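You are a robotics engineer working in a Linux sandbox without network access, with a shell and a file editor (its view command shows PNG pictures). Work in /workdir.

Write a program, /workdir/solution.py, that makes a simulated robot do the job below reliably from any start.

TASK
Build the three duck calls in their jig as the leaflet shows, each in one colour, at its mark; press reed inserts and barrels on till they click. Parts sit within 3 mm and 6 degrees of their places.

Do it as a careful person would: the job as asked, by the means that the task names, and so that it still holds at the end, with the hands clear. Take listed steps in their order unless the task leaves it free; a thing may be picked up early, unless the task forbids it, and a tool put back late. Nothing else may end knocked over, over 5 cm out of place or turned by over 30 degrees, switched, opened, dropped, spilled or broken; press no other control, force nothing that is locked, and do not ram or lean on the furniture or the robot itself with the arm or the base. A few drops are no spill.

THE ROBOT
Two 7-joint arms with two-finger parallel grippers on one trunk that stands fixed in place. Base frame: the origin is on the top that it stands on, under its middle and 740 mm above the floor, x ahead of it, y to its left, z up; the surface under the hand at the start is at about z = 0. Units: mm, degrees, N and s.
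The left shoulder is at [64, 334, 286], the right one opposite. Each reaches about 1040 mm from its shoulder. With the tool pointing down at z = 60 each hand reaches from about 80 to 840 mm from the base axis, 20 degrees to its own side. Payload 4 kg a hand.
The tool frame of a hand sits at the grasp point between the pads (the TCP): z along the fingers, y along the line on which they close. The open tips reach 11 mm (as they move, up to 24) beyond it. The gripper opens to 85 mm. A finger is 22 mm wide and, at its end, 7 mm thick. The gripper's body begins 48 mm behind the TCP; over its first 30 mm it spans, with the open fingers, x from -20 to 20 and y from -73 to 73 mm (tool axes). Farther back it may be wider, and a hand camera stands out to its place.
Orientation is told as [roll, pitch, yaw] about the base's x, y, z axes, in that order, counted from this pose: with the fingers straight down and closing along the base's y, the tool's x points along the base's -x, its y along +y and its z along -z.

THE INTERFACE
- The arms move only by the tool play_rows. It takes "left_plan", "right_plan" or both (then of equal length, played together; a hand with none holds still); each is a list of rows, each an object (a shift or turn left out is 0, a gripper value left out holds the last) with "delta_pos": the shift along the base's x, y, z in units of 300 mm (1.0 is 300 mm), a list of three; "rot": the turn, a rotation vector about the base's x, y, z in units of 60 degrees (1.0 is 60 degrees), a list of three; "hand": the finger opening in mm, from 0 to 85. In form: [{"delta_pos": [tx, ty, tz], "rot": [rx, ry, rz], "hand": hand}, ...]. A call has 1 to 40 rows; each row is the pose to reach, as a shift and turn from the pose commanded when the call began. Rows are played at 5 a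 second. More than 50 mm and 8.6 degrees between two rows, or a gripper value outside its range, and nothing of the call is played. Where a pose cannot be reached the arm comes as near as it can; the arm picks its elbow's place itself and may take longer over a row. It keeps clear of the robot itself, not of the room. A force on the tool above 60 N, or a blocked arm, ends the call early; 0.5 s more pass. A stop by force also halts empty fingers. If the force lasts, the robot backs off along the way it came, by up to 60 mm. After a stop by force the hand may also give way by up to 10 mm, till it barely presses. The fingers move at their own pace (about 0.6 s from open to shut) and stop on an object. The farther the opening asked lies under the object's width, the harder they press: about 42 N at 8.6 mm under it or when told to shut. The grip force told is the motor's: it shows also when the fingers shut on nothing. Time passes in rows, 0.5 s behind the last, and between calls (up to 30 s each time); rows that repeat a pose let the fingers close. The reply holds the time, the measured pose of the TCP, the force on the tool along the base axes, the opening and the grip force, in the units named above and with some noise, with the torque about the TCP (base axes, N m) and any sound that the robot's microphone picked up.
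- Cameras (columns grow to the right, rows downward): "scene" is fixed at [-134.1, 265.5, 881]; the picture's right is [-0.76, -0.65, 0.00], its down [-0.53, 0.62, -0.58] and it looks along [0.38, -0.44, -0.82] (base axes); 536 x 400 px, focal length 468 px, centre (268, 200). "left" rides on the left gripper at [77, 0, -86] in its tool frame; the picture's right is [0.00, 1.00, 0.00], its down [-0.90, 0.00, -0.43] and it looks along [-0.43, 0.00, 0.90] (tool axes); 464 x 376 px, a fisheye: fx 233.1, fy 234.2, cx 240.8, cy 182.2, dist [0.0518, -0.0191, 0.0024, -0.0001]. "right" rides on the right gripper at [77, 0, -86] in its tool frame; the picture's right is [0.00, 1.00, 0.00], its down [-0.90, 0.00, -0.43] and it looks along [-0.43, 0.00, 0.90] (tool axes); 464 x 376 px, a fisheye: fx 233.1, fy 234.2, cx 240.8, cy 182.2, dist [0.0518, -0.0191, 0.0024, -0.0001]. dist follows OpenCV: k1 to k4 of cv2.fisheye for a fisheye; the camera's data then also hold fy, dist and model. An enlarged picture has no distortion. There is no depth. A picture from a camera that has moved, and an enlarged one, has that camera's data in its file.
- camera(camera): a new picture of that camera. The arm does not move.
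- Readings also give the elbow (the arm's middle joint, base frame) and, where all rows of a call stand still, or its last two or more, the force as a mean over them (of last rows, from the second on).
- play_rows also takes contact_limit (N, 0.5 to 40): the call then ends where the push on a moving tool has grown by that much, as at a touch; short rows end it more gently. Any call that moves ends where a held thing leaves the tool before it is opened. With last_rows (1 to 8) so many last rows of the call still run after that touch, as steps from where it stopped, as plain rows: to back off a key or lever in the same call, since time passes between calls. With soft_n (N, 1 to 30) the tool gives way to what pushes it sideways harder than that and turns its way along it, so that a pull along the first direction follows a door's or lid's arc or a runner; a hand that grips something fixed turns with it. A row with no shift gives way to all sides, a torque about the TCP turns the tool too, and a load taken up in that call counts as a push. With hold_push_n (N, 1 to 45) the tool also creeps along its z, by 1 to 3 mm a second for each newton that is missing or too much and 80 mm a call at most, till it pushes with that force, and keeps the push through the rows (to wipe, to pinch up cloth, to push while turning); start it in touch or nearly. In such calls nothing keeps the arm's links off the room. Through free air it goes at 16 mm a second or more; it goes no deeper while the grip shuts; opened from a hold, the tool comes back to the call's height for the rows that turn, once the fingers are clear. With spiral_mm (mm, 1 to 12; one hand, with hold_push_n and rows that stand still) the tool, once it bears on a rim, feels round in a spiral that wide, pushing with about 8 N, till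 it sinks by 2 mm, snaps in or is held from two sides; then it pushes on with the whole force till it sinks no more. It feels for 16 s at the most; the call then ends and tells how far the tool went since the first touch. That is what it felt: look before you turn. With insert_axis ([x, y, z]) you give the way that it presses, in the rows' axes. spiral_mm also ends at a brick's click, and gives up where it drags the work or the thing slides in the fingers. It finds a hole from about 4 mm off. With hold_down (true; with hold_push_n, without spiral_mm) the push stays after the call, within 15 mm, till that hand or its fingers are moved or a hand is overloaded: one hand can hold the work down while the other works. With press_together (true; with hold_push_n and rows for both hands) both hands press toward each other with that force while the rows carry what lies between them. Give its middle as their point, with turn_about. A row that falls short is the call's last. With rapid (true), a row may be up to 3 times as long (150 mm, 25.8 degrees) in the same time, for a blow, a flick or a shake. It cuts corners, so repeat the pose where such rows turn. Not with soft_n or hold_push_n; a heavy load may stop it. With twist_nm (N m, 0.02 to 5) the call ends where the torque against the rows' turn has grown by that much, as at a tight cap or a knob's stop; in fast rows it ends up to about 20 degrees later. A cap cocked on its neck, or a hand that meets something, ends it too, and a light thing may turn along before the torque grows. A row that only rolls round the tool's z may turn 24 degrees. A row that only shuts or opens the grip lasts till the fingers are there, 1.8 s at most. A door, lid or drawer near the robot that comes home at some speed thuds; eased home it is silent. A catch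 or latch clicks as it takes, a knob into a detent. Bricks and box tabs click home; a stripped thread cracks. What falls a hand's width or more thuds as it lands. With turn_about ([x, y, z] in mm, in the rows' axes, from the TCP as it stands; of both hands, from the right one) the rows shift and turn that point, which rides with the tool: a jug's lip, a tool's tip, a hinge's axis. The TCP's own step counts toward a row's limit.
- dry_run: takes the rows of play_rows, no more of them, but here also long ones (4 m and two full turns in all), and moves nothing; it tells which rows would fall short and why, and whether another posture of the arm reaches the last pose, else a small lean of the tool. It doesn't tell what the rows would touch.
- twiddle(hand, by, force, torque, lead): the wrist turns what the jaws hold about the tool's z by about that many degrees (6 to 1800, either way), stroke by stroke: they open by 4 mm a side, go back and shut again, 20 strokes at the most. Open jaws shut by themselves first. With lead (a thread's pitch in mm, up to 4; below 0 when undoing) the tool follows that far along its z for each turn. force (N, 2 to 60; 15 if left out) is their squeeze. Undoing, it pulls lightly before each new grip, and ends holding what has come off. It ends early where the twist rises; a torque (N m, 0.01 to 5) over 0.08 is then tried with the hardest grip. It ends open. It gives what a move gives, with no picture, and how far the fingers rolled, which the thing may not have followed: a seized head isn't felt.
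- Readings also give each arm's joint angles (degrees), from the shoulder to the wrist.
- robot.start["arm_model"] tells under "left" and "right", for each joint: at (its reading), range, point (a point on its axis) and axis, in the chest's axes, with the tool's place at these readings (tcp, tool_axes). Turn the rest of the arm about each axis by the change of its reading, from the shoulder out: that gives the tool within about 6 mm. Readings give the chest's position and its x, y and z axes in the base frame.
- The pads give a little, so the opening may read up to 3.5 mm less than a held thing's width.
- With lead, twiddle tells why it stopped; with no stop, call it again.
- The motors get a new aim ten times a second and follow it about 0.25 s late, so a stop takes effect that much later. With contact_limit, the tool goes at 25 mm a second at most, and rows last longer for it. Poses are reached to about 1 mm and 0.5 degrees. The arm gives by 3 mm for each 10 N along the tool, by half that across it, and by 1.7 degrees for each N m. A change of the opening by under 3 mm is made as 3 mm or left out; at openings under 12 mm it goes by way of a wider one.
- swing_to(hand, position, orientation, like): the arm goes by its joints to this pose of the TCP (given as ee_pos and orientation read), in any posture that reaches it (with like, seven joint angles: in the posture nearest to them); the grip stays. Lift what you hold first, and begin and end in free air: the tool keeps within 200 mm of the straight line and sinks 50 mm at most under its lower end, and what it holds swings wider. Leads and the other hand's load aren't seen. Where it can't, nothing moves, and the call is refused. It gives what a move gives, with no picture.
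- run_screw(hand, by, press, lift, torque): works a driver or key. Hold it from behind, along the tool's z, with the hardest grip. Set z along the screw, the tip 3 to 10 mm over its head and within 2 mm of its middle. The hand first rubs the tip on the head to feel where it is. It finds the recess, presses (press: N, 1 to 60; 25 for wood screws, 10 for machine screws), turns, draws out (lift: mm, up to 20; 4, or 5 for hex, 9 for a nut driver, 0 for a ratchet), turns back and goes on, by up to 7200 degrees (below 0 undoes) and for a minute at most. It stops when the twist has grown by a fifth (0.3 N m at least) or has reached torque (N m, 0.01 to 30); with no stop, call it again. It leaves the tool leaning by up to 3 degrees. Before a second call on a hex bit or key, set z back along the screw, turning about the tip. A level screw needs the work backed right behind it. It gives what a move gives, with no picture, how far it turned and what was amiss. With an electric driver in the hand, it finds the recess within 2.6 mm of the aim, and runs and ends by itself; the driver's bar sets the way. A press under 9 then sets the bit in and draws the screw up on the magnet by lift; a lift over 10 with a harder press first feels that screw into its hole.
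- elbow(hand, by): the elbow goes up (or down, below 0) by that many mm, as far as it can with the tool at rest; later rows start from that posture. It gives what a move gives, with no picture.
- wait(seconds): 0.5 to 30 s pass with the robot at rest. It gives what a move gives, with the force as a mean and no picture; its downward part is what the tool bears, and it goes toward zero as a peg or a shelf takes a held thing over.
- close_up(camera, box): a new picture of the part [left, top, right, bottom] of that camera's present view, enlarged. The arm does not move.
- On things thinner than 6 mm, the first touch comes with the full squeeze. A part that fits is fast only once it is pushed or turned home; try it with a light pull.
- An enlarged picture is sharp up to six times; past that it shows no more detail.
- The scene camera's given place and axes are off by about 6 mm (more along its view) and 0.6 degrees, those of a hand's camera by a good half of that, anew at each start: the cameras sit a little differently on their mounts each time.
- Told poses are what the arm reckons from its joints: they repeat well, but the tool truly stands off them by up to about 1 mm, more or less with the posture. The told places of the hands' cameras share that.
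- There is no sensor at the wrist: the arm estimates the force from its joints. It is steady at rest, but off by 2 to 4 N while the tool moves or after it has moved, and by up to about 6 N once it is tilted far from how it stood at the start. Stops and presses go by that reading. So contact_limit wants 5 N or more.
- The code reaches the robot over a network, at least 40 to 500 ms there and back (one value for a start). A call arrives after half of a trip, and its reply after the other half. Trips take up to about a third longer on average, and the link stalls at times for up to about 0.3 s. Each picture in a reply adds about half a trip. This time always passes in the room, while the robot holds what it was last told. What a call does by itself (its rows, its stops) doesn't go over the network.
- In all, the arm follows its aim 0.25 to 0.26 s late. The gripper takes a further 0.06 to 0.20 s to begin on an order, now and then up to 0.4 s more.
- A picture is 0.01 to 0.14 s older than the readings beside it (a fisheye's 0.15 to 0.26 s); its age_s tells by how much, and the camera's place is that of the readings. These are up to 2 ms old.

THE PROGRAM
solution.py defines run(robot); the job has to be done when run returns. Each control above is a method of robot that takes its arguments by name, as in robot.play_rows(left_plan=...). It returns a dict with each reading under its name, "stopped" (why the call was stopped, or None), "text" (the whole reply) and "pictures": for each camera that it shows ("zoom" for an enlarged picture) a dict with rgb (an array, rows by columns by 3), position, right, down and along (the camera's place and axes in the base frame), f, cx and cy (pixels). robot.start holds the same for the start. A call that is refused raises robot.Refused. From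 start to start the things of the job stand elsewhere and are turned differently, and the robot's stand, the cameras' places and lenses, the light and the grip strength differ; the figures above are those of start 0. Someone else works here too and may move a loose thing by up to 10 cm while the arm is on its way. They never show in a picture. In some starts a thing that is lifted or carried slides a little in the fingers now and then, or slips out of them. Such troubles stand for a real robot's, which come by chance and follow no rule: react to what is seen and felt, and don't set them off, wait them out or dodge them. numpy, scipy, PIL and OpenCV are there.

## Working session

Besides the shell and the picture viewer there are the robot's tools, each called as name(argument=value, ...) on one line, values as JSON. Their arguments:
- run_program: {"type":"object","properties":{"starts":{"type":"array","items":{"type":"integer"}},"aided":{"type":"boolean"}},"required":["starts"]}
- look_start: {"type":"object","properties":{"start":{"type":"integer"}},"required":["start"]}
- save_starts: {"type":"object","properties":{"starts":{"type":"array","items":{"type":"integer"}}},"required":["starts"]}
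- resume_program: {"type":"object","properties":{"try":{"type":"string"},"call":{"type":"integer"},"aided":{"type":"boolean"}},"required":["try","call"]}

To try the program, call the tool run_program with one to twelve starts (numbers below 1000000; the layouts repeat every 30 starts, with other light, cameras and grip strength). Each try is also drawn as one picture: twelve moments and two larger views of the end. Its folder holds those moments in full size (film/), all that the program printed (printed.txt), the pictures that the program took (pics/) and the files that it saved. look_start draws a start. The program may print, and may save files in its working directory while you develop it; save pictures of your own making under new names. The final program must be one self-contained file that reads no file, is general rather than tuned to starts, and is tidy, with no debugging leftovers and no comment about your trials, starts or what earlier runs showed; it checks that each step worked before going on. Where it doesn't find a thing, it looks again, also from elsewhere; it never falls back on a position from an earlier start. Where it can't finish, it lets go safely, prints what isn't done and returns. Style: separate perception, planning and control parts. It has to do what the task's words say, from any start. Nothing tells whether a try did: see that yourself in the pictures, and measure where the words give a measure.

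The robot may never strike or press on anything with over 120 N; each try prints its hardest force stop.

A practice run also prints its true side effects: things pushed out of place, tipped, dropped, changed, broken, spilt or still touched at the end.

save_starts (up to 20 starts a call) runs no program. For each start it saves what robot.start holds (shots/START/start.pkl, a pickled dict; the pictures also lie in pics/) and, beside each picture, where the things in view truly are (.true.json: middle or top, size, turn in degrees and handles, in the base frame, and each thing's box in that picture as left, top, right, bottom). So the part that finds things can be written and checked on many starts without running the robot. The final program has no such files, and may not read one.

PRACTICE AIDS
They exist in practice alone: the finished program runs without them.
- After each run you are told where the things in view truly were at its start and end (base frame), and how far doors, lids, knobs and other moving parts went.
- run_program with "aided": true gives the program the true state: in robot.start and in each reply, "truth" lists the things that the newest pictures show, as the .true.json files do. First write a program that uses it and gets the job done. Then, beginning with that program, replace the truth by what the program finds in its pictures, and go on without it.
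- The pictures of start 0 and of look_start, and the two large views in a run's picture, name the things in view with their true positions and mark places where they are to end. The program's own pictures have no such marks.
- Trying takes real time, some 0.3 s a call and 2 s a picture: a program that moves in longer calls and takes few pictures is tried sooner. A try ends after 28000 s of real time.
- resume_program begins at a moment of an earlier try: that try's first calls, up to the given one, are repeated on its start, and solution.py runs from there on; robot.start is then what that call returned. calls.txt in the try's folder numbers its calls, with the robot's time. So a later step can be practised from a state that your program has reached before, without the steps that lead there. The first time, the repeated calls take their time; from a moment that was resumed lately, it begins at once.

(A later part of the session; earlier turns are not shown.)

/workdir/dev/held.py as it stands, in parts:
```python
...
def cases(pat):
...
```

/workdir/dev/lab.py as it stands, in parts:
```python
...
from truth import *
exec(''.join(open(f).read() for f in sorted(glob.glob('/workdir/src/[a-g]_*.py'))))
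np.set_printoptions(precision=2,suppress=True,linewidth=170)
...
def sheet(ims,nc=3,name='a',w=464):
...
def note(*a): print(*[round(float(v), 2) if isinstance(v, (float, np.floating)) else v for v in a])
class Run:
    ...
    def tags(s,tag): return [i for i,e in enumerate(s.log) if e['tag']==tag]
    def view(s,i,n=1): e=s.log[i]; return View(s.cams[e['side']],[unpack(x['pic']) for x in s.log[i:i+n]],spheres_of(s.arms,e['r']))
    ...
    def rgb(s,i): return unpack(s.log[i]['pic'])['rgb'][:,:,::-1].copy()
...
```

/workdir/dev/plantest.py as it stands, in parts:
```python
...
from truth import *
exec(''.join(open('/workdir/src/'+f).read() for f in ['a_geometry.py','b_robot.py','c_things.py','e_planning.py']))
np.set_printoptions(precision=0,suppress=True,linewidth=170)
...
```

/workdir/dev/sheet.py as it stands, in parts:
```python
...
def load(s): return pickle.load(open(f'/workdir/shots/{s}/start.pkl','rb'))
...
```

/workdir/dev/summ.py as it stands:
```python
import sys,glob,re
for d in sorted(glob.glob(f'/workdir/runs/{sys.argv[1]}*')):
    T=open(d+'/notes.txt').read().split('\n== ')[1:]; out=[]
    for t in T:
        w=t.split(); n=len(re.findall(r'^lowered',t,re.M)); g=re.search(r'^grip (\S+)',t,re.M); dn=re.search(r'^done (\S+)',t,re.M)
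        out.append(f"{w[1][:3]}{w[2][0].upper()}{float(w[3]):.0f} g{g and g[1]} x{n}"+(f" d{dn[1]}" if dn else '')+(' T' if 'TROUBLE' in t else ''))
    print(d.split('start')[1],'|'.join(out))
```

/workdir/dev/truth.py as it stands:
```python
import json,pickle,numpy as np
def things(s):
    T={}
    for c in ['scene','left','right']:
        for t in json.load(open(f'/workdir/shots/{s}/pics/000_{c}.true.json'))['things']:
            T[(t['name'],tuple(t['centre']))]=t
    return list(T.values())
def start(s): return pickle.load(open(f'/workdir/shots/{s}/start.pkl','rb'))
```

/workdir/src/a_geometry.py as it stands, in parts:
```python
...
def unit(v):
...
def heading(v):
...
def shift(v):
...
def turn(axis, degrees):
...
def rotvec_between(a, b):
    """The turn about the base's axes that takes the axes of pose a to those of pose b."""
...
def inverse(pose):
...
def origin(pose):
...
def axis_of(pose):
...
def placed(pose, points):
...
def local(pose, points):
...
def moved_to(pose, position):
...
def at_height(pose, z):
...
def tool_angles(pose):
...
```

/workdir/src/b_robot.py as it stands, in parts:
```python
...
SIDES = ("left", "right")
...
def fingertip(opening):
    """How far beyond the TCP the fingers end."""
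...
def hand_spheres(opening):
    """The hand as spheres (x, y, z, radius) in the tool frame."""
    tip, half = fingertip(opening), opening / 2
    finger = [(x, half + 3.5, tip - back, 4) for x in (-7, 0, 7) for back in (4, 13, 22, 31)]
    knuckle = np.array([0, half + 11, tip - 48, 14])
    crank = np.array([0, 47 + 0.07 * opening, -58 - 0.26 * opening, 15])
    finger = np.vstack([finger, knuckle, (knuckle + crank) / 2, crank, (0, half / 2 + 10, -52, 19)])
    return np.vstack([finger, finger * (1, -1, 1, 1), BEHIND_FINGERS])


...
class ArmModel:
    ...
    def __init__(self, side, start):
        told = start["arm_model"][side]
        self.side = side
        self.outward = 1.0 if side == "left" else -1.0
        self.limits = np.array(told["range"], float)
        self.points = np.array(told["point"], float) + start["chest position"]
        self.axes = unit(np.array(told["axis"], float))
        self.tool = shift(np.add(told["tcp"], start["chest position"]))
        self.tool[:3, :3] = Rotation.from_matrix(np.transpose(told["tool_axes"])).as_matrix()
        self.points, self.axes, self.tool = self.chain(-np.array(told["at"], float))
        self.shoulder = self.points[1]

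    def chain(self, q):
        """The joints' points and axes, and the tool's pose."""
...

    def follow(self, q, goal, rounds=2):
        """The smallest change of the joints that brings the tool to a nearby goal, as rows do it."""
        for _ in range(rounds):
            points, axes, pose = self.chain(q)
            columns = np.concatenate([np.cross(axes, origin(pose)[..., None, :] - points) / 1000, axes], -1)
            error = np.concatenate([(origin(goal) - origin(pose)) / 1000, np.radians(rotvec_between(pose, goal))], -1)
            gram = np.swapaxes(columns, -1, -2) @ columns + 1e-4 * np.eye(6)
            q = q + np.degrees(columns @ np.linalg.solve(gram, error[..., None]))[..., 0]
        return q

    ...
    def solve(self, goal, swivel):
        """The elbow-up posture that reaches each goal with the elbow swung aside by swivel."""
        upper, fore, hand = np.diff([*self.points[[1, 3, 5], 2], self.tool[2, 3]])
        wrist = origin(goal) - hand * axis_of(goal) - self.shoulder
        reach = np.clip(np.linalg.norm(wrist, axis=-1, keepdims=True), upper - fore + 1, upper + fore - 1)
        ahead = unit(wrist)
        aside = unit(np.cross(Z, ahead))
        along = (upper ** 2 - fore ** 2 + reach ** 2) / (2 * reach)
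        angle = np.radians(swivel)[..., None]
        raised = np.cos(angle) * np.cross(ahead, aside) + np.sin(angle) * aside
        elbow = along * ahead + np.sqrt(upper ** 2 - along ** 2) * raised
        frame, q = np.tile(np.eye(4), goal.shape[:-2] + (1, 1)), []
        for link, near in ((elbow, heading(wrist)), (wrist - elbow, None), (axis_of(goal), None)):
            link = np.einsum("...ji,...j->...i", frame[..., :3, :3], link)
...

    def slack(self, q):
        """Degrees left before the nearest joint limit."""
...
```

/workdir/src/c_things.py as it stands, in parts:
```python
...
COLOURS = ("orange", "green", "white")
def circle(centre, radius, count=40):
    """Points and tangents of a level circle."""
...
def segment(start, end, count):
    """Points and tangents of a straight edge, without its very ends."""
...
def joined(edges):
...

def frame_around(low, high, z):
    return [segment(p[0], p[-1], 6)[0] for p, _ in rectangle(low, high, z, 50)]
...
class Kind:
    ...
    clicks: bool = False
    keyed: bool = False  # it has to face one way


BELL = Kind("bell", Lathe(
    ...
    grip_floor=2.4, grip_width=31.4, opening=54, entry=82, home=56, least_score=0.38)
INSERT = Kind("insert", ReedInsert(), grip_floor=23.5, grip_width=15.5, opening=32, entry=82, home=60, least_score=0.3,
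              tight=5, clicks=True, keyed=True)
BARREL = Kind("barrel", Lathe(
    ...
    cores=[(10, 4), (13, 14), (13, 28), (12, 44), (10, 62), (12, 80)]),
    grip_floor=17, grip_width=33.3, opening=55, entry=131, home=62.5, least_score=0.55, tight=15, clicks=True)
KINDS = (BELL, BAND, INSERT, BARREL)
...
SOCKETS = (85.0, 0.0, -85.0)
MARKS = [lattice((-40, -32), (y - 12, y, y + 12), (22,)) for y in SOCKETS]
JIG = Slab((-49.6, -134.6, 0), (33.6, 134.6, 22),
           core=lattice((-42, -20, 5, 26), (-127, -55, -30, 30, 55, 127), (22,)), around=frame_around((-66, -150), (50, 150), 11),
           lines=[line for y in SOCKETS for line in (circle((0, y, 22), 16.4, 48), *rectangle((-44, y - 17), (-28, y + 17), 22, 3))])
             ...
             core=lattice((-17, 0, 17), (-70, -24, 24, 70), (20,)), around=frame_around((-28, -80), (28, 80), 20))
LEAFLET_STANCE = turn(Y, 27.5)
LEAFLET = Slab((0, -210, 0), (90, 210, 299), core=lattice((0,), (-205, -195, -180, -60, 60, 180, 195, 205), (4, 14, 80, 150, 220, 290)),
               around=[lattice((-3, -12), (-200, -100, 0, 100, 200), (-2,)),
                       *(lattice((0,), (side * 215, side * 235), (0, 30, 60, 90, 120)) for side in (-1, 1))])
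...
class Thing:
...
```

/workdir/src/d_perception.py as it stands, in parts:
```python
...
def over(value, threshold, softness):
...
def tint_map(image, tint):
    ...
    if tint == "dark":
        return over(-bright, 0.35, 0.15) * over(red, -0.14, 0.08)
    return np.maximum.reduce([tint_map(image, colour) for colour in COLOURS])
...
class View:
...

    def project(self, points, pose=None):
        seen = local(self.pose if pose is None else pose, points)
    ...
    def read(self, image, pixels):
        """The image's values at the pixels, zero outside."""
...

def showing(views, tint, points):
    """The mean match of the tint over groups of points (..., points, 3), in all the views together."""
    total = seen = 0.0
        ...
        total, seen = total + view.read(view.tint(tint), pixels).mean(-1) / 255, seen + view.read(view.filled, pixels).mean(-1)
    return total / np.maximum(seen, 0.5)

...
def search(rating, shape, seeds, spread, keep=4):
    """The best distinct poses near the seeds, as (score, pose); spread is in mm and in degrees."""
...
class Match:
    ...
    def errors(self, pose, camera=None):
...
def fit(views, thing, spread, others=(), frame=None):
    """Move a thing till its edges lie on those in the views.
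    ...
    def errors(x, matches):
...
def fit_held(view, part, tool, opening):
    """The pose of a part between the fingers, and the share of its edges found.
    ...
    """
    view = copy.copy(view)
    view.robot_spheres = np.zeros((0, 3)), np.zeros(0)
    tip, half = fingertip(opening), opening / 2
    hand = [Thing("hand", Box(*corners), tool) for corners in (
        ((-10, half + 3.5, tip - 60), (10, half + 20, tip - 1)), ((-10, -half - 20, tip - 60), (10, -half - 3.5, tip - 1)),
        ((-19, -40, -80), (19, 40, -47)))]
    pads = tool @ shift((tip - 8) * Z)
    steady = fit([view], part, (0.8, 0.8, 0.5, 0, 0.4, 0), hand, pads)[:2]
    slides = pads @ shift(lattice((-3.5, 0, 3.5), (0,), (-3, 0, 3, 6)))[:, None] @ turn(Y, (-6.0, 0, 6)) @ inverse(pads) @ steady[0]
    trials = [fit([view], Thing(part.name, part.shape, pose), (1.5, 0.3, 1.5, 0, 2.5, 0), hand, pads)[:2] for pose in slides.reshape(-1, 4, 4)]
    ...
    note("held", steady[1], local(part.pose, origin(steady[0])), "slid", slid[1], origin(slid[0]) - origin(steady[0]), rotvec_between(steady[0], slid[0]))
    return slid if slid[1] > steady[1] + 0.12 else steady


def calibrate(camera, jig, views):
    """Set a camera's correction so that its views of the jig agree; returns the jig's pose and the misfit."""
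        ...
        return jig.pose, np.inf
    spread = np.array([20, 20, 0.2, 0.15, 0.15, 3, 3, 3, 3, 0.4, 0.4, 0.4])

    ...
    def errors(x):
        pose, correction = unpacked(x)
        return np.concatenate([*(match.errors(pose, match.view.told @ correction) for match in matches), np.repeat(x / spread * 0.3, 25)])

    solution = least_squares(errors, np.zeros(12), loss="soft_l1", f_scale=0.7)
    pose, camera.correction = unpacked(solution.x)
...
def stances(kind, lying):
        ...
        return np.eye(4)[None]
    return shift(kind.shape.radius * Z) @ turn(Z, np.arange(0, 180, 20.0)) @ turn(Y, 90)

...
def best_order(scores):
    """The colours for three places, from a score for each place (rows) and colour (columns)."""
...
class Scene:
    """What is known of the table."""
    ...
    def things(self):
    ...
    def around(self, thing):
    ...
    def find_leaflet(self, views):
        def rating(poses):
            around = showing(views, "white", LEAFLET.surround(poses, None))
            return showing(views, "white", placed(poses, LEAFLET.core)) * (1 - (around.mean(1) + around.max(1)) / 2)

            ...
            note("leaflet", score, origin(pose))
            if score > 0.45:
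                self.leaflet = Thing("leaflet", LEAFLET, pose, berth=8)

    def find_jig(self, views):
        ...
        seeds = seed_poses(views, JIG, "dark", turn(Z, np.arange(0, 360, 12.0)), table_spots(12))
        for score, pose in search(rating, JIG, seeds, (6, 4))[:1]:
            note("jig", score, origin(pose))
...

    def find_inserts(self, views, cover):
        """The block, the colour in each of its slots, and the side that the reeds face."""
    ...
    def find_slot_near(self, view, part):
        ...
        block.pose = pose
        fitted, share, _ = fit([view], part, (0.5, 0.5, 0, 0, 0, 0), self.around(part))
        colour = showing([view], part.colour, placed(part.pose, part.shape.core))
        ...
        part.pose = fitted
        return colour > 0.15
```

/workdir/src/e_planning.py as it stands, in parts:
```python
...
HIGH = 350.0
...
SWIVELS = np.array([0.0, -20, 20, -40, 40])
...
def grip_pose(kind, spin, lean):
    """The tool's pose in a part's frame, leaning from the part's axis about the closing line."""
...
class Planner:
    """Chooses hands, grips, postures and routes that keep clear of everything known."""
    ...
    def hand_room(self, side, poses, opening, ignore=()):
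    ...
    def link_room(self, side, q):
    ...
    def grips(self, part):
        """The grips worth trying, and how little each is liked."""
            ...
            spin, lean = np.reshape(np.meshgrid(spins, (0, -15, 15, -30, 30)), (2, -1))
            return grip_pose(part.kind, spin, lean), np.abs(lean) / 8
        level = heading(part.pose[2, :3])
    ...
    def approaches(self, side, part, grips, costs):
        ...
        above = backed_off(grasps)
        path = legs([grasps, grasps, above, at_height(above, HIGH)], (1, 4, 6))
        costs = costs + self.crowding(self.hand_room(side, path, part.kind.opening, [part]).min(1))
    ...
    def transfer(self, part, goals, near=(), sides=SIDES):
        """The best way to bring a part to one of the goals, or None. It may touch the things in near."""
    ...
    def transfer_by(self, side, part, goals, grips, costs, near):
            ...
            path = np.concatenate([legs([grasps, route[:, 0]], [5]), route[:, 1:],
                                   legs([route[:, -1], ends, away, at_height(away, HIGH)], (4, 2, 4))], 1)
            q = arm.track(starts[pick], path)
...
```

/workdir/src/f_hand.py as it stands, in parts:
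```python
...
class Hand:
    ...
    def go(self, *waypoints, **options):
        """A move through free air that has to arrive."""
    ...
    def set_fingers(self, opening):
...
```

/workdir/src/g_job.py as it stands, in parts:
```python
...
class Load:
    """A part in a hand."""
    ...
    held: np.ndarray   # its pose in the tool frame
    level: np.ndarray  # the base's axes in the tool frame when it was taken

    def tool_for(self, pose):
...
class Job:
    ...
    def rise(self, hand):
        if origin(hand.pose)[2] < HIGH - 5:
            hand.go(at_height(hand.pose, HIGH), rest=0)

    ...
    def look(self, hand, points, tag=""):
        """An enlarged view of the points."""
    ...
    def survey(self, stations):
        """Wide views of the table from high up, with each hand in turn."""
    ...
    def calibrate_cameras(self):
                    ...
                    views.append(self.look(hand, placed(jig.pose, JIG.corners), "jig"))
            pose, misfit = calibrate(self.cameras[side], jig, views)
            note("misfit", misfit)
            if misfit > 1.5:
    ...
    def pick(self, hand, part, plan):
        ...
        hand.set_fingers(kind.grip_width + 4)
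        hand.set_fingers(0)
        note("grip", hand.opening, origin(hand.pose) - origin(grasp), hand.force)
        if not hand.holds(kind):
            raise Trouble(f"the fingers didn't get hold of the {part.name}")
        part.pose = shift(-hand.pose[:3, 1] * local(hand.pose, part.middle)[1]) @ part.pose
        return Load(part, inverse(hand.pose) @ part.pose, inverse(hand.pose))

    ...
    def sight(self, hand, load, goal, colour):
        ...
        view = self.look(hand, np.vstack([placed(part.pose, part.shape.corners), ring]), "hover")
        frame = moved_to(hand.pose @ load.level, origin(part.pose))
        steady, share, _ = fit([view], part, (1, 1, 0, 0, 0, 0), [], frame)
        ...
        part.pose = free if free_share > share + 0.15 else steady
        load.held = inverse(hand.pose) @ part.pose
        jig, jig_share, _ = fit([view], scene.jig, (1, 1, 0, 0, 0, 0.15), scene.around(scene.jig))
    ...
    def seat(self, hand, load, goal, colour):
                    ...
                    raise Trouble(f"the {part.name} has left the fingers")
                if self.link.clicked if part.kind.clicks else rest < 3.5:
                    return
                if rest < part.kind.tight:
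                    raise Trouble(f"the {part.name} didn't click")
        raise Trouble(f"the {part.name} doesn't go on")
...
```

```bash
cd /workdir; cat > dev/t5.py <<'E'
from held import *
ims=[]
for s,i,R,p,tool,tr in cases('020'):
    if (s,i) not in [('3',130),('3',127),('7',81),('5',123),('2',69),('6',63)]: continue
    v=R.view(i); S=6; w=R.log[i]['r'][R.log[i]['side']+'_grip_width']; tip=fingertip(w)
    Yg,Zg=np.meshgrid(np.arange(-32,32,1/S),np.arange(tip+12,tip-48,-1/S)); P=np.dstack([0*Yg+11,Yg,Zg]).reshape(-1,3)
    px=v.project(placed(tool,P)).reshape(*Yg.shape,2).astype(np.float32)
    im=cv2.remap(R.rgb(i),px[...,0],px[...,1],cv2.INTER_CUBIC); im=(255*(im/255)**.5).astype(np.uint8)
    for y in (-w/2-7,-w/2,w/2,w/2+7):
        for z in range(0,40,4): cv2.circle(im,(int((y+32)*S),int((12+z)*S)),1,(255,0,255),-1)
    ims.append(im); print(s,i,R.log[i]['side'],w,origin(v.camera.correction),rotvec_between(np.eye(4),v.camera.correction))
sheet(ims,3,w=384)
E
cd dev; python3 t5.py
```

```text
2 69 right 32.5 [-1.85 -0.69  2.72] [-0.29 -0.11 -0.06]
3 127 right 15.9 [-1.    1.57  4.31] [-0.01  0.19 -0.  ]
3 130 left 15.9 [ 0.58 -1.19  5.4 ] [0.01 0.08 0.13]
5 123 right 15.5 [ 0.58 -2.25 -0.98] [0.11 0.11 0.16]
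6 63 right 19.2 [1.03 0.08 2.11] [0.14 0.24 0.19]
7 81 left 14.7 [ 0.64 -0.08 -3.42] [0.22 0.06 0.01]
```

View /workdir/view/a.png

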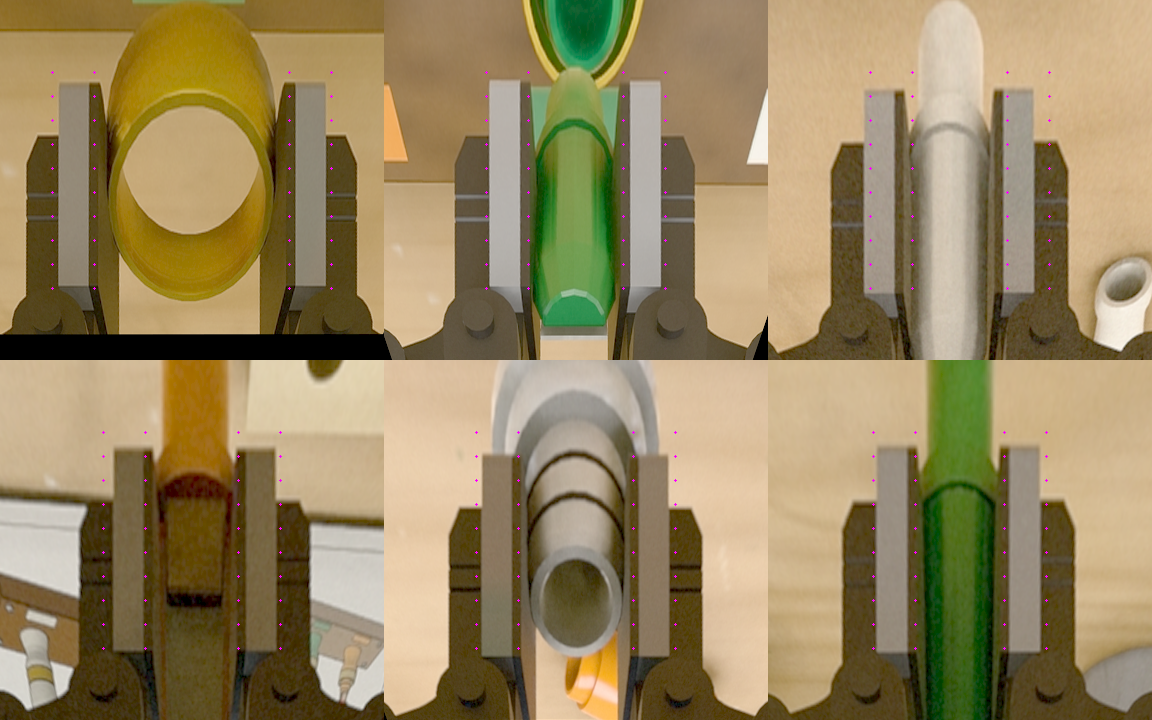

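```bash
cd /workdir; python3 - <<'E'
def sub(f,*pairs):
    p='/workdir/src/'+f; s=open(p).read()
    for a,b in pairs:
        assert a in s,a
        s=s.replace(a,b)
    open(p,'w').write(s)
sub('b_robot.py',
('''    knuckle = np.array''','''    finger += [(0, half + 7, tip - back, 6.5) for back in (17, 28)]
    knuckle = np.array'''))
sub('c_things.py',
('opening=32, entry=82','opening=26, entry=82'),
('tight=5, clicks','tight=11, clicks'),
('''def frame_around(''','''class FingerFaces(Box):
    """The faces of the shut fingers that the hand's camera sees, in the tool frame."""

    def __init__(self):
        super().__init__((10, -6.5, -12.8), (11, 6.5, 21.2))

    def edges(self, _eye):
        return joined([line for side in (-1, 1) for line in (
            segment((11, 6.5 * side, 21), (11, 6.5 * side, 12), 20), segment((11, 6.5 * side, 21.2), (11, 1.5 * side, 21.2), 20),
            segment((11, 6.5 * side, 12), (11, 6.5 * side, -12), 10), segment((11, 6.5 * side, -12.8), (11, 1.5 * side, -12.8), 10))])


def frame_around('''),
('''    keyed: bool = False  # it has to face one way
''','''    keyed: bool = False  # it has to face one way
    lying: tuple = ()    # the height of its middle, and its axis' angle from upright, when it lies on its side
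'''),
('tight=15, clicks=True)','tight=15, clicks=True, lying=(16.3, 92))'),
('''LEAFLET_STANCE =''','''FINGER_FACES = FingerFaces()
LEAFLET_STANCE ='''))
sub('d_perception.py',
('''    def project(self''','''    def unmasked(self):
        """The same view, for things that the robot doesn't hide."""
        view = copy.copy(self)
        view.robot_spheres = np.zeros((0, 3)), np.zeros(0)
        return view

    def project(self'''),
('''    view = copy.copy(view)
    view.robot_spheres = np.zeros((0, 3)), np.zeros(0)
    tip,''','''    view = view.unmasked()
    tip,'''),
("half + 3.5, tip - 60), (10, half + 20","half + 2.5, tip - 60), (10, half + 20"),("(10, -half - 3.5, tip - 1)","(10, -half - 2.5, tip - 1)"),
("(0.8, 0.8, 0.5, 0, 0.4, 0)","(0.9, 0.5, 0.4, 0, 0.3, 0)"),
("slid[1] > steady[1] + 0.12","slid[1] > max(steady[1] + 0.15, 0.45)"),
('''def showing(views, tint, points):
    """The mean match of the tint over groups of points (..., points, 3), in all the views together."""''',
'''def showing(views, tint, points, doubt=0.0):
    """The mean match of the tint over groups of points (..., points, 3), in all the views together.

    doubt is a number of further views that are taken to show nothing.
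    """'''),
("return total / np.maximum(seen, 0.5)","return total / np.maximum(seen + doubt, 0.5)"),
('showing(views, "white", placed(poses, LEAFLET.core)) *','showing(views, "white", placed(poses, LEAFLET.core), doubt=1) *'),
('''            if score > 0.45:
                self.leaflet''','''            if score > 0.35:
                self.leaflet'''),
('''    return shift(kind.shape.radius * Z) @ turn(Z, np.arange(0, 180, 20.0)) @ turn(Y, 90)''',
'''    height, tilt = kind.lying
    return shift(height * Z) @ turn(Z, np.arange(0, 180, 20.0)) @ turn(Y, tilt) @ shift(-kind.shape.middle)'''),
('over(-bright, 0.35, 0.15)','over(-bright, 0.28, 0.15)'),
('''        return colour > 0.15''','''        return share > 0.3 or colour > 0.3'''),
("fit([view], part, (0.5, 0.5, 0, 0, 0, 0), self.around(part))","fit([view], part, (0.6, 0.6, 0, 0, 0, 1.5), self.around(part))"),
)
p='/workdir/src/d_perception.py'; s=open(p).read()
a=s.index('def calibrate(camera'); b=s.index('    spread = np.array([20, 20')
s=s[:a]+'''def calibrate(camera, jig, views, fingers, finger_view):
    """Set a camera's correction so that its views of the jig and of its own fingers agree.

    Returns the jig's pose and the misfit in pixels.
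    """
    fits = [fit([view], jig, (6, 6, 4, 0.5, 0.5, 1.2)) for view in views]
    matches = [found[0] for _, share, found in fits if share > 0.5]
    if len(matches) < 2:
        return jig.pose, np.inf
    _, share, found = fit([finger_view.unmasked()], fingers, (0, 2.5, 3, 0, 0, 0), frame=fingers.pose)
    finger_matches = found if share > 0.3 else []
    note("fingers", share, local(fingers.pose, origin(_)), [round(float(f[1]), 2) for f in fits])
'''+s[b:]
s=s.replace('''        return np.concatenate([*(match.errors(pose, match.view.told @ correction) for match in matches), np.repeat(x / spread * 0.3, 25)])''',
'''        return np.concatenate([*(match.errors(pose, match.view.told @ correction) for match in matches),
                               *(match.errors(fingers.pose, match.view.told @ correction) / 3 for match in finger_matches),
                               np.repeat(x / spread * 0.3, 25)])''')
a=s.index('        for score, pose in search(rating, JIG, seeds, (6, 4))[:1]:'); b=s.index('    def find_inserts')
s=s[:a]+'''        about_marks = shift(np.mean(MARKS, (0, 1))) @ turn(Z, (0.0, 180.0)) @ shift(-np.mean(MARKS, (0, 1)))
        candidates = [Thing("jig", JIG, pose) for score, found in search(rating, JIG, seeds, (6, 4), keep=12)[:2] if score > 0.4
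                      for pose in found @ about_marks]
        shares = [sum(sorted(fit([view], jig, (4, 4, 0, 0, 0, 1), self.things)[1] for view in views)[-3:]) / 3 for jig in candidates]
        note("jig", np.array(shares), [origin(jig.pose) for jig in candidates])
        if max(shares, default=0) > 0.5:
            self.jig = candidates[np.argmax(shares)]
            marks = placed(self.jig.pose, np.vstack(MARKS)).reshape(3, -1, 3)
            self.sockets = dict(zip(best_order(np.transpose([showing(views, c, marks) for c in COLOURS])), SOCKETS))

'''+s[b:]
open(p,'w').write(s)
sub('e_planning.py',("return grip_pose(part.kind, spin, lean), np.abs(lean) / 8","return grip_pose(part.kind, spin, lean), np.maximum(lean / 5, -lean / 8)"))
sub('g_job.py',
('''            pose, misfit = calibrate(self.cameras[side], jig, views)
''','''            hand.set_fingers(0)
            fingers = Thing("fingers", FINGER_FACES, hand.pose)
            finger_view = self.look(hand, placed(fingers.pose, FINGER_FACES.corners), "fingers")
            hand.set_fingers(85)
            pose, misfit = calibrate(self.cameras[side], jig, views, fingers, finger_view)
'''))
p='/workdir/src/g_job.py'; s=open(p).read()
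a=s.index('        frame = moved_to(hand.pose @ load.level'); b=s.index('        load.held = inverse(hand.pose) @ part.pose')
s=s[:a]+'''        part.pose, _ = fit_held(view, part, hand.pose, hand.opening)
'''+s[b:]
s=s.replace("Load(part, inverse(hand.pose) @ part.pose, inverse(hand.pose))","Load(part, inverse(hand.pose) @ part.pose)").replace("    level: np.ndarray  # the base's axes in the tool frame when it was taken\n","")
open(p,'w').write(s)
E
cd dev; cat > t7.py <<'E'
from lab import *
import lab
for s in (2,3,5,6,7,8):
    R=Run(f'020_start{s}'); 
    for c in R.cams.values(): c.keep=c.correction; c.correction=np.eye(4)
    V=R.survey(); S=Scene(); t=time.time(); S.find_leaflet(V); S.find_jig(V); print(origin(S.jig.pose),heading(S.jig.pose[:3,0]),S.sockets,time.time()-t)
R=Run('020_start6'); T=R.things(R.tags('done')[-1])
class Sc: things=T
P=Planner(R.arms,Sc); part=[t for t in T if t.name=='orange insert'][0]; jig=T[1]
pl=P.transfer(part,(jig.pose@shift((0,85,60)))[None],[t for t in T if np.linalg.norm(origin(t.pose)[:2]-(309,170))<5]); print(pl and (pl.side,pl.cost,tool_angles(part.pose@pl.grip)))
E
python3 t7.py 2>&1 | sed 's/array//g'
```

```text
leaflet 0.49 [559.94  78.86   0.  ]
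jig [0.87 0.33 0.23 0.31] [([357.13,  83.84,   0.  ]), ([285.13,  83.49,   0.  ]), ([563.52, -13.5 ,   0.  ]), ([581.95,  56.1 ,   0.  ])]
[357.13  83.84   0.  ] 0.27680620153122426 {'orange': 85.0, 'green': 0.0, 'white': -85.0} 4.452581405639648
leaflet 0.45 [569.81 -37.4    0.  ]
jig [0.89 0.34 0.35 0.91] [([358.29, -11.37,   0.  ]), ([286.29, -12.14,   0.  ]), ([286.75, -13.36,   0.  ]), ([358.75, -13.47,   0.  ])]
[358.75 -13.47   0.  ] -0.0896193124572893 {'orange': 85.0, 'green': 0.0, 'white': -85.0} 4.089134931564331
leaflet 0.54 [481.45  41.85   0.  ]
jig [0.91 0.4  0.04 0.  ] [([307.02,  36.93,   0.  ]), ([235.04,  35.65,   0.  ]), ([ 752.93, -461.32,    0.  ]), ([ 824.89, -463.66,    0.  ])]
[307.02  36.93   0.  ] 1.017082650196799 {'orange': 85.0, 'green': 0.0, 'white': -85.0} 3.9948782920837402
leaflet 0.44 [515.58  32.4    0.  ]
jig [0.91 0.33 0.19 0.  ] [([308.51,  85.75,   0.  ]), ([236.51,  85.28,   0.  ]), ([512.76,  72.06,   0.  ]), ([583.68,  59.61,   0.  ])]
[308.51  85.75   0.  ] 0.37615758982923814 {'orange': 85.0, 'green': 0.0, 'white': -85.0} 3.750058174133301
leaflet 0.47 [493.   120.29   0.  ]
jig [0.97 0.36 0.36 0.98] [([308.58, 136.35,   0.  ]), ([236.58, 136.93,   0.  ]), ([236.35, 134.56,   0.  ]), ([308.35, 134.02,   0.  ])]
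[308.35 134.02   0.  ] -0.4328654306874201 {'orange': 85.0, 'green': 0.0, 'white': -85.0} 4.390124320983887
leaflet 0.47 [565.95 -85.33   0.  ]
jig [0.88 0.41 0.4  0.88] [([359.56, -67.62,   0.  ]), ([287.57, -67.35,   0.  ]), ([285.93, -66.94,   0.  ]), ([357.93, -66.37,   0.  ])]
[357.93 -66.37   0.  ] 0.4494137884006638 {'orange': 85.0, 'green': 0.0, 'white': -85.0} 4.383026361465454
None
```

```bash
cd /workdir; sed -i 's/            if score > 0.35:\n                self.leaflet/X/' src/d_perception.py; python3 - <<'E'
p='/workdir/src/d_perception.py'; s=open(p).read()
s=s.replace("if score > 0.35:\n                self.leaflet","if score > 0.28:\n                self.leaflet"); open(p,'w').write(s)
E
cd dev; cat > t7.py <<'E'
from lab import *
np.set_printoptions(precision=0)
R=Run('020_start6'); T=R.things(R.tags('done')[-1])
class Sc: things=T
P=Planner(R.arms,Sc); part=[t for t in T if t.name=='orange insert'][0]; jig=T[1]; g,c=P.grips(part); goal=jig.pose@shift((0,85,60))
print(R.arms['left'].limits.T)
for side in SIDES:
  arm=R.arms[side]
  for k in range(len(g)):
    gr=part.pose@g[k]; en=goal@g[k]
    q=arm.solve(np.tile(gr,(5,1,1)),SWIVELS); q2=arm.solve(np.tile(en,(5,1,1)),SWIVELS)
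    print(side,tool_angles(gr)[1:],'room %.0f'%P.hand_room(side,gr,26,[part]),'%.0f'%P.hand_room(side,en,26,[t for t in T if t.name!='leaflet']),'slack',arm.slack(q),arm.slack(q2),q[0],q2[0],P.link_room(side,q))
E
python3 t7.py
```

```text
[[-175. -126. -175.    2. -175. -117. -175.]
 [ 175.  126.  175.  145.  175.  117.  175.]]
left [  0. 154.] room 2 90 slack [ -9. -11.  -8. -11.  -8.] [15. -4. 16. 13. 16.] [  3.  22.  -0. 154.   1.   3.  22.] [ 33.  18.   0. 130.  -0.  31. 148.] [199. 198. 201. 197. 202.]
left [  0. -26.] room 2 90 slack [ -9. -11.  -8. -11.  -8.] [15. 13. 16. 13. 16.] [   3.   22.   -0.  154.    1.    3. -158.] [ 33.  18.   0. 130.  -0.  31. -32.] [199. 198. 201. 197. 202.]
left [-15. 154.] room 4 93 slack [4. 3. 5. 3. 6.] [3. 2. 4. 1. 5.] [ 11.  27.   0. 141.   9.  27.   8.] [ 44.  14.   0. 142.  38.  17. 101.] [199. 197. 200. 197. 201.]
left [-15. -26.] room -9 93 slack [-25. -26. -24. -26. -23.] [27. 26. 28. 25. 28.] [ -15.   31.    0.  170. -162.   34.   25.] [ 26.  26.   0. 118.  -8.  50. -19.] [200. 199. 201. 199. 202.]
left [ 15. 154.] room -9 93 slack [-25. -26. -24. -26. -23.] [14. -2. 28. 16. 28.] [ -15.   31.    0.  170. -162.   34. -155.] [ 26.  26.   0. 118.  -8.  50. 161.] [200. 199. 201. 199. 202.]
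left [ 15. -26.] room 4 93 slack [3. 3. 5. 3. 6.] [3. 2. 4. 1. 5.] [  11.   27.    0.  141.    9.   27. -172.] [ 44.  14.   0. 142.  38.  17. -79.] [199. 197. 200. 197. 201.]
left [-30. 154.] room 9 74 slack [17. 16. 18. 15. 18.] [-7. -9. -6. -9. -6.] [ 14.  36.   0. 128.   8.  45.   5.] [ 61.  18.   0. 152. 101.  26.  20.] [199. 197. 198. 197. 198.]
left [-30. -26.] room -54 94 slack [-174. -170. -173. -165.  -34.] [39. 38. 40. 35. 40.] [ -65.   88.    5. -172. -149.   95.   94.] [ 21.  36.   0. 106. -11.  67. -14.] [202. 203. 200. 203. 203.]
left [ 30. 154.] room -54 94 slack [-174. -170. -173. -165.  -34.] [ 9. -1. 28. 14. 40.] [ -65.   87.    5. -172. -148.   94.  -86.] [ 21.  36.   0. 106. -11.  67. 166.] [202. 203. 200. 203. 203.]
left [ 30. -26.] room 9 74 slack [-0. 16. 15. 15. 18.] [-7. -8. -6. -9. -6.] [  14.   36.    0.  128.    8.   45. -175.] [  61.   18.    0.  152.  101.   26. -160.] [199. 197. 199. 197. 199.]
right [  0. 154.] room 2 90 slack [44. 43. 45. 41. 41.] [58. 57. 42. 49. 29.] [  75.   64.   -0.   46.    0.   70. -101.] [ 63.  44.  -0.  79.   0.  57. 117.] [55. 55. 51. 55. 43.]
right [  0. -26.] room 2 90 slack [44. 44. 45. 41. 41.] [60. 57. 57. 49. 49.] [75. 64. -0. 46.  0. 70. 79.] [ 63.  44.  -0.  78.   0.  57. -63.] [55. 55. 51. 55. 43.]
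right [-15. 154.] room 4 93 slack [49. 48. 46. 48. 39.] [58. 59. 58. 48. 39.] [ 67.  63.  -0.  51. -16.  66. -87.] [72. 41.  0. 87. 19. 49. 96.] [133. 133. 128. 133.  94.]
right [-15. -26.] room -9 93 slack [35. 35. 36. 30. 36.] [46. 47. 41. 43. 33.] [81. 69. -0. 37. 15. 79. 69.] [ 56.  50.  -0.  68. -13.  71. -51.] [-19. -19. -25. -19. -31.]
right [ 15. 154.] room -9 93 slack [35. 34. 36. 30. 36.] [46. 47. 34. 43. 24.] [  81.   69.   -0.   37.   15.   79. -111.] [ 56.  50.  -0.  68. -13.  71. 129.] [-18. -18. -25. -18. -31.]
right [ 15. -26.] room 4 93 slack [49. 48. 46. 48. 39.] [58. 59. 58. 48. 57.] [ 67.  63.  -0.  51. -16.  66.  93.] [ 72.  41.   0.  87.  19.  49. -84.] [133. 133. 127. 133.  94.]
right [-30. 154.] room 9 74 slack [49. 49. 42. 49. 33.] [53. 54. 52. 41. 51.] [ 61.  65.  -0.  52. -32.  68. -73.] [80. 42.  0. 92. 41. 48. 71.] [193. 198. 161. 198. 124.]
right [-30. -26.] room -54 94 slack [19. 18. 19. 18. 20.] [30. 33. 25. 32. 17.] [87. 78. -0. 21. 27. 94. 65.] [ 50.  59.   0.  55. -23.  87. -45.] [-86. -83. -90. -80. -93.]
right [ 30. 154.] room -54 94 slack [19. 18. 19. 18. 20.] [30. 33. 25. 32. 17.] [  87.   78.   -0.   21.   27.   94. -115.] [ 50.  59.   0.  55. -23.  87. 135.] [-86. -82. -90. -79. -93.]
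right [ 30. -26.] room 9 74 slack [49. 49. 42. 49. 33.] [53. 53. 52. 41. 51.] [ 61.  65.  -0.  52. -32.  68. 107.] [  80.   42.    0.   92.   41.   48. -109.] [193. 198. 161. 198. 124.]
```

```bash
cd /workdir; cat > dev/ed.py <<'E'
def sub(f,*pairs):
    p='/workdir/src/'+f; s=open(p).read()
    for a,b in pairs:
        assert a in s,a
        s=s.replace(a,b)
    open(p,'w').write(s)
def between(f,a,b,new):
    p='/workdir/src/'+f; s=open(p).read(); i=s.index(a); j=s.index(b,i) if b else len(s)
    open(p,'w').write(s[:i]+new+s[j:])
E
cd dev; python3 - <<'E'
from ed import *
sub('b_robot.py',
('''        upper, fore, hand = np.diff([*self.points[[1, 3, 5], 2], self.tool[2, 3]])
        wrist = origin(goal) - hand * axis_of(goal) - self.shoulder
''','''        upper, fore, wrist = self.upper, self.fore, self.wrist(goal)
'''),
('''        self.shoulder = self.points[1]
''','''        self.shoulder = self.points[1]
        self.upper, self.fore, self.hand = np.diff([*self.points[[1, 3, 5], 2], self.tool[2, 3]])
'''),
('''    def follow(self''','''    def wrist(self, pose):
        """From the shoulder to the wrist."""
        return origin(pose) - self.hand * axis_of(pose) - self.shoulder

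    def raised(self, pose, z):
        """The pose at another height, drawn towards the shoulder where the arm would be nearly stretched."""
        pose = at_height(pose, z)
        out, up = self.wrist(pose) * (1, 1, 0), self.wrist(pose)[..., 2]
        excess = np.linalg.norm(out, axis=-1) - np.sqrt(np.maximum((0.91 * (self.upper + self.fore)) ** 2 - up ** 2, 0))
        return shift(-np.maximum(excess, 0)[..., None] * unit(out)) @ pose

    def follow(self'''))
sub('e_planning.py',("at_height(above, HIGH)","arm.raised(above, HIGH)"),("at_height(away, HIGH)","arm.raised(away, HIGH)"))
sub('g_job.py',("hand.go(at_height(hand.pose, HIGH), rest=0)","hand.go(self.arms[hand.side].raised(hand.pose, HIGH), rest=0)"),
("else rest < 3.5:","else abs(rest) < 3.5:"),
("                if rest < part.kind.tight:\n","                if rest < part.kind.tight - 3:\n"))
sub('d_perception.py',("pads = tool @ shift((tip - 8) * Z)\n","pads = shift(origin(tool) + (tip - 8) * axis_of(tool)) @ turn(Z, heading(tool[:3, 1]) - 90)\n"),
("(-3, 0, 3, 6)))","(-6, -3, 0, 2)))"))
E
cat > t7.py <<'E'
from lab import *
R=Run('020_start6'); T=R.things(R.tags('done')[-1])
class Sc: things=T
P=Planner(R.arms,Sc); part=[t for t in T if t.name=='orange insert'][0]; jig=T[1]
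pl=P.transfer(part,(jig.pose@shift((0,85,60)))[None],[t for t in T if np.linalg.norm(origin(t.pose)[:2]-(309,170))<5]); print(pl and (pl.side,pl.cost,tool_angles(part.pose@pl.grip)))
E
python3 t7.py; sh ../src/build.sh
```

```text
('right', np.float64(6.815135829987005), array([  0.  ,   0.  , -26.29]))
```

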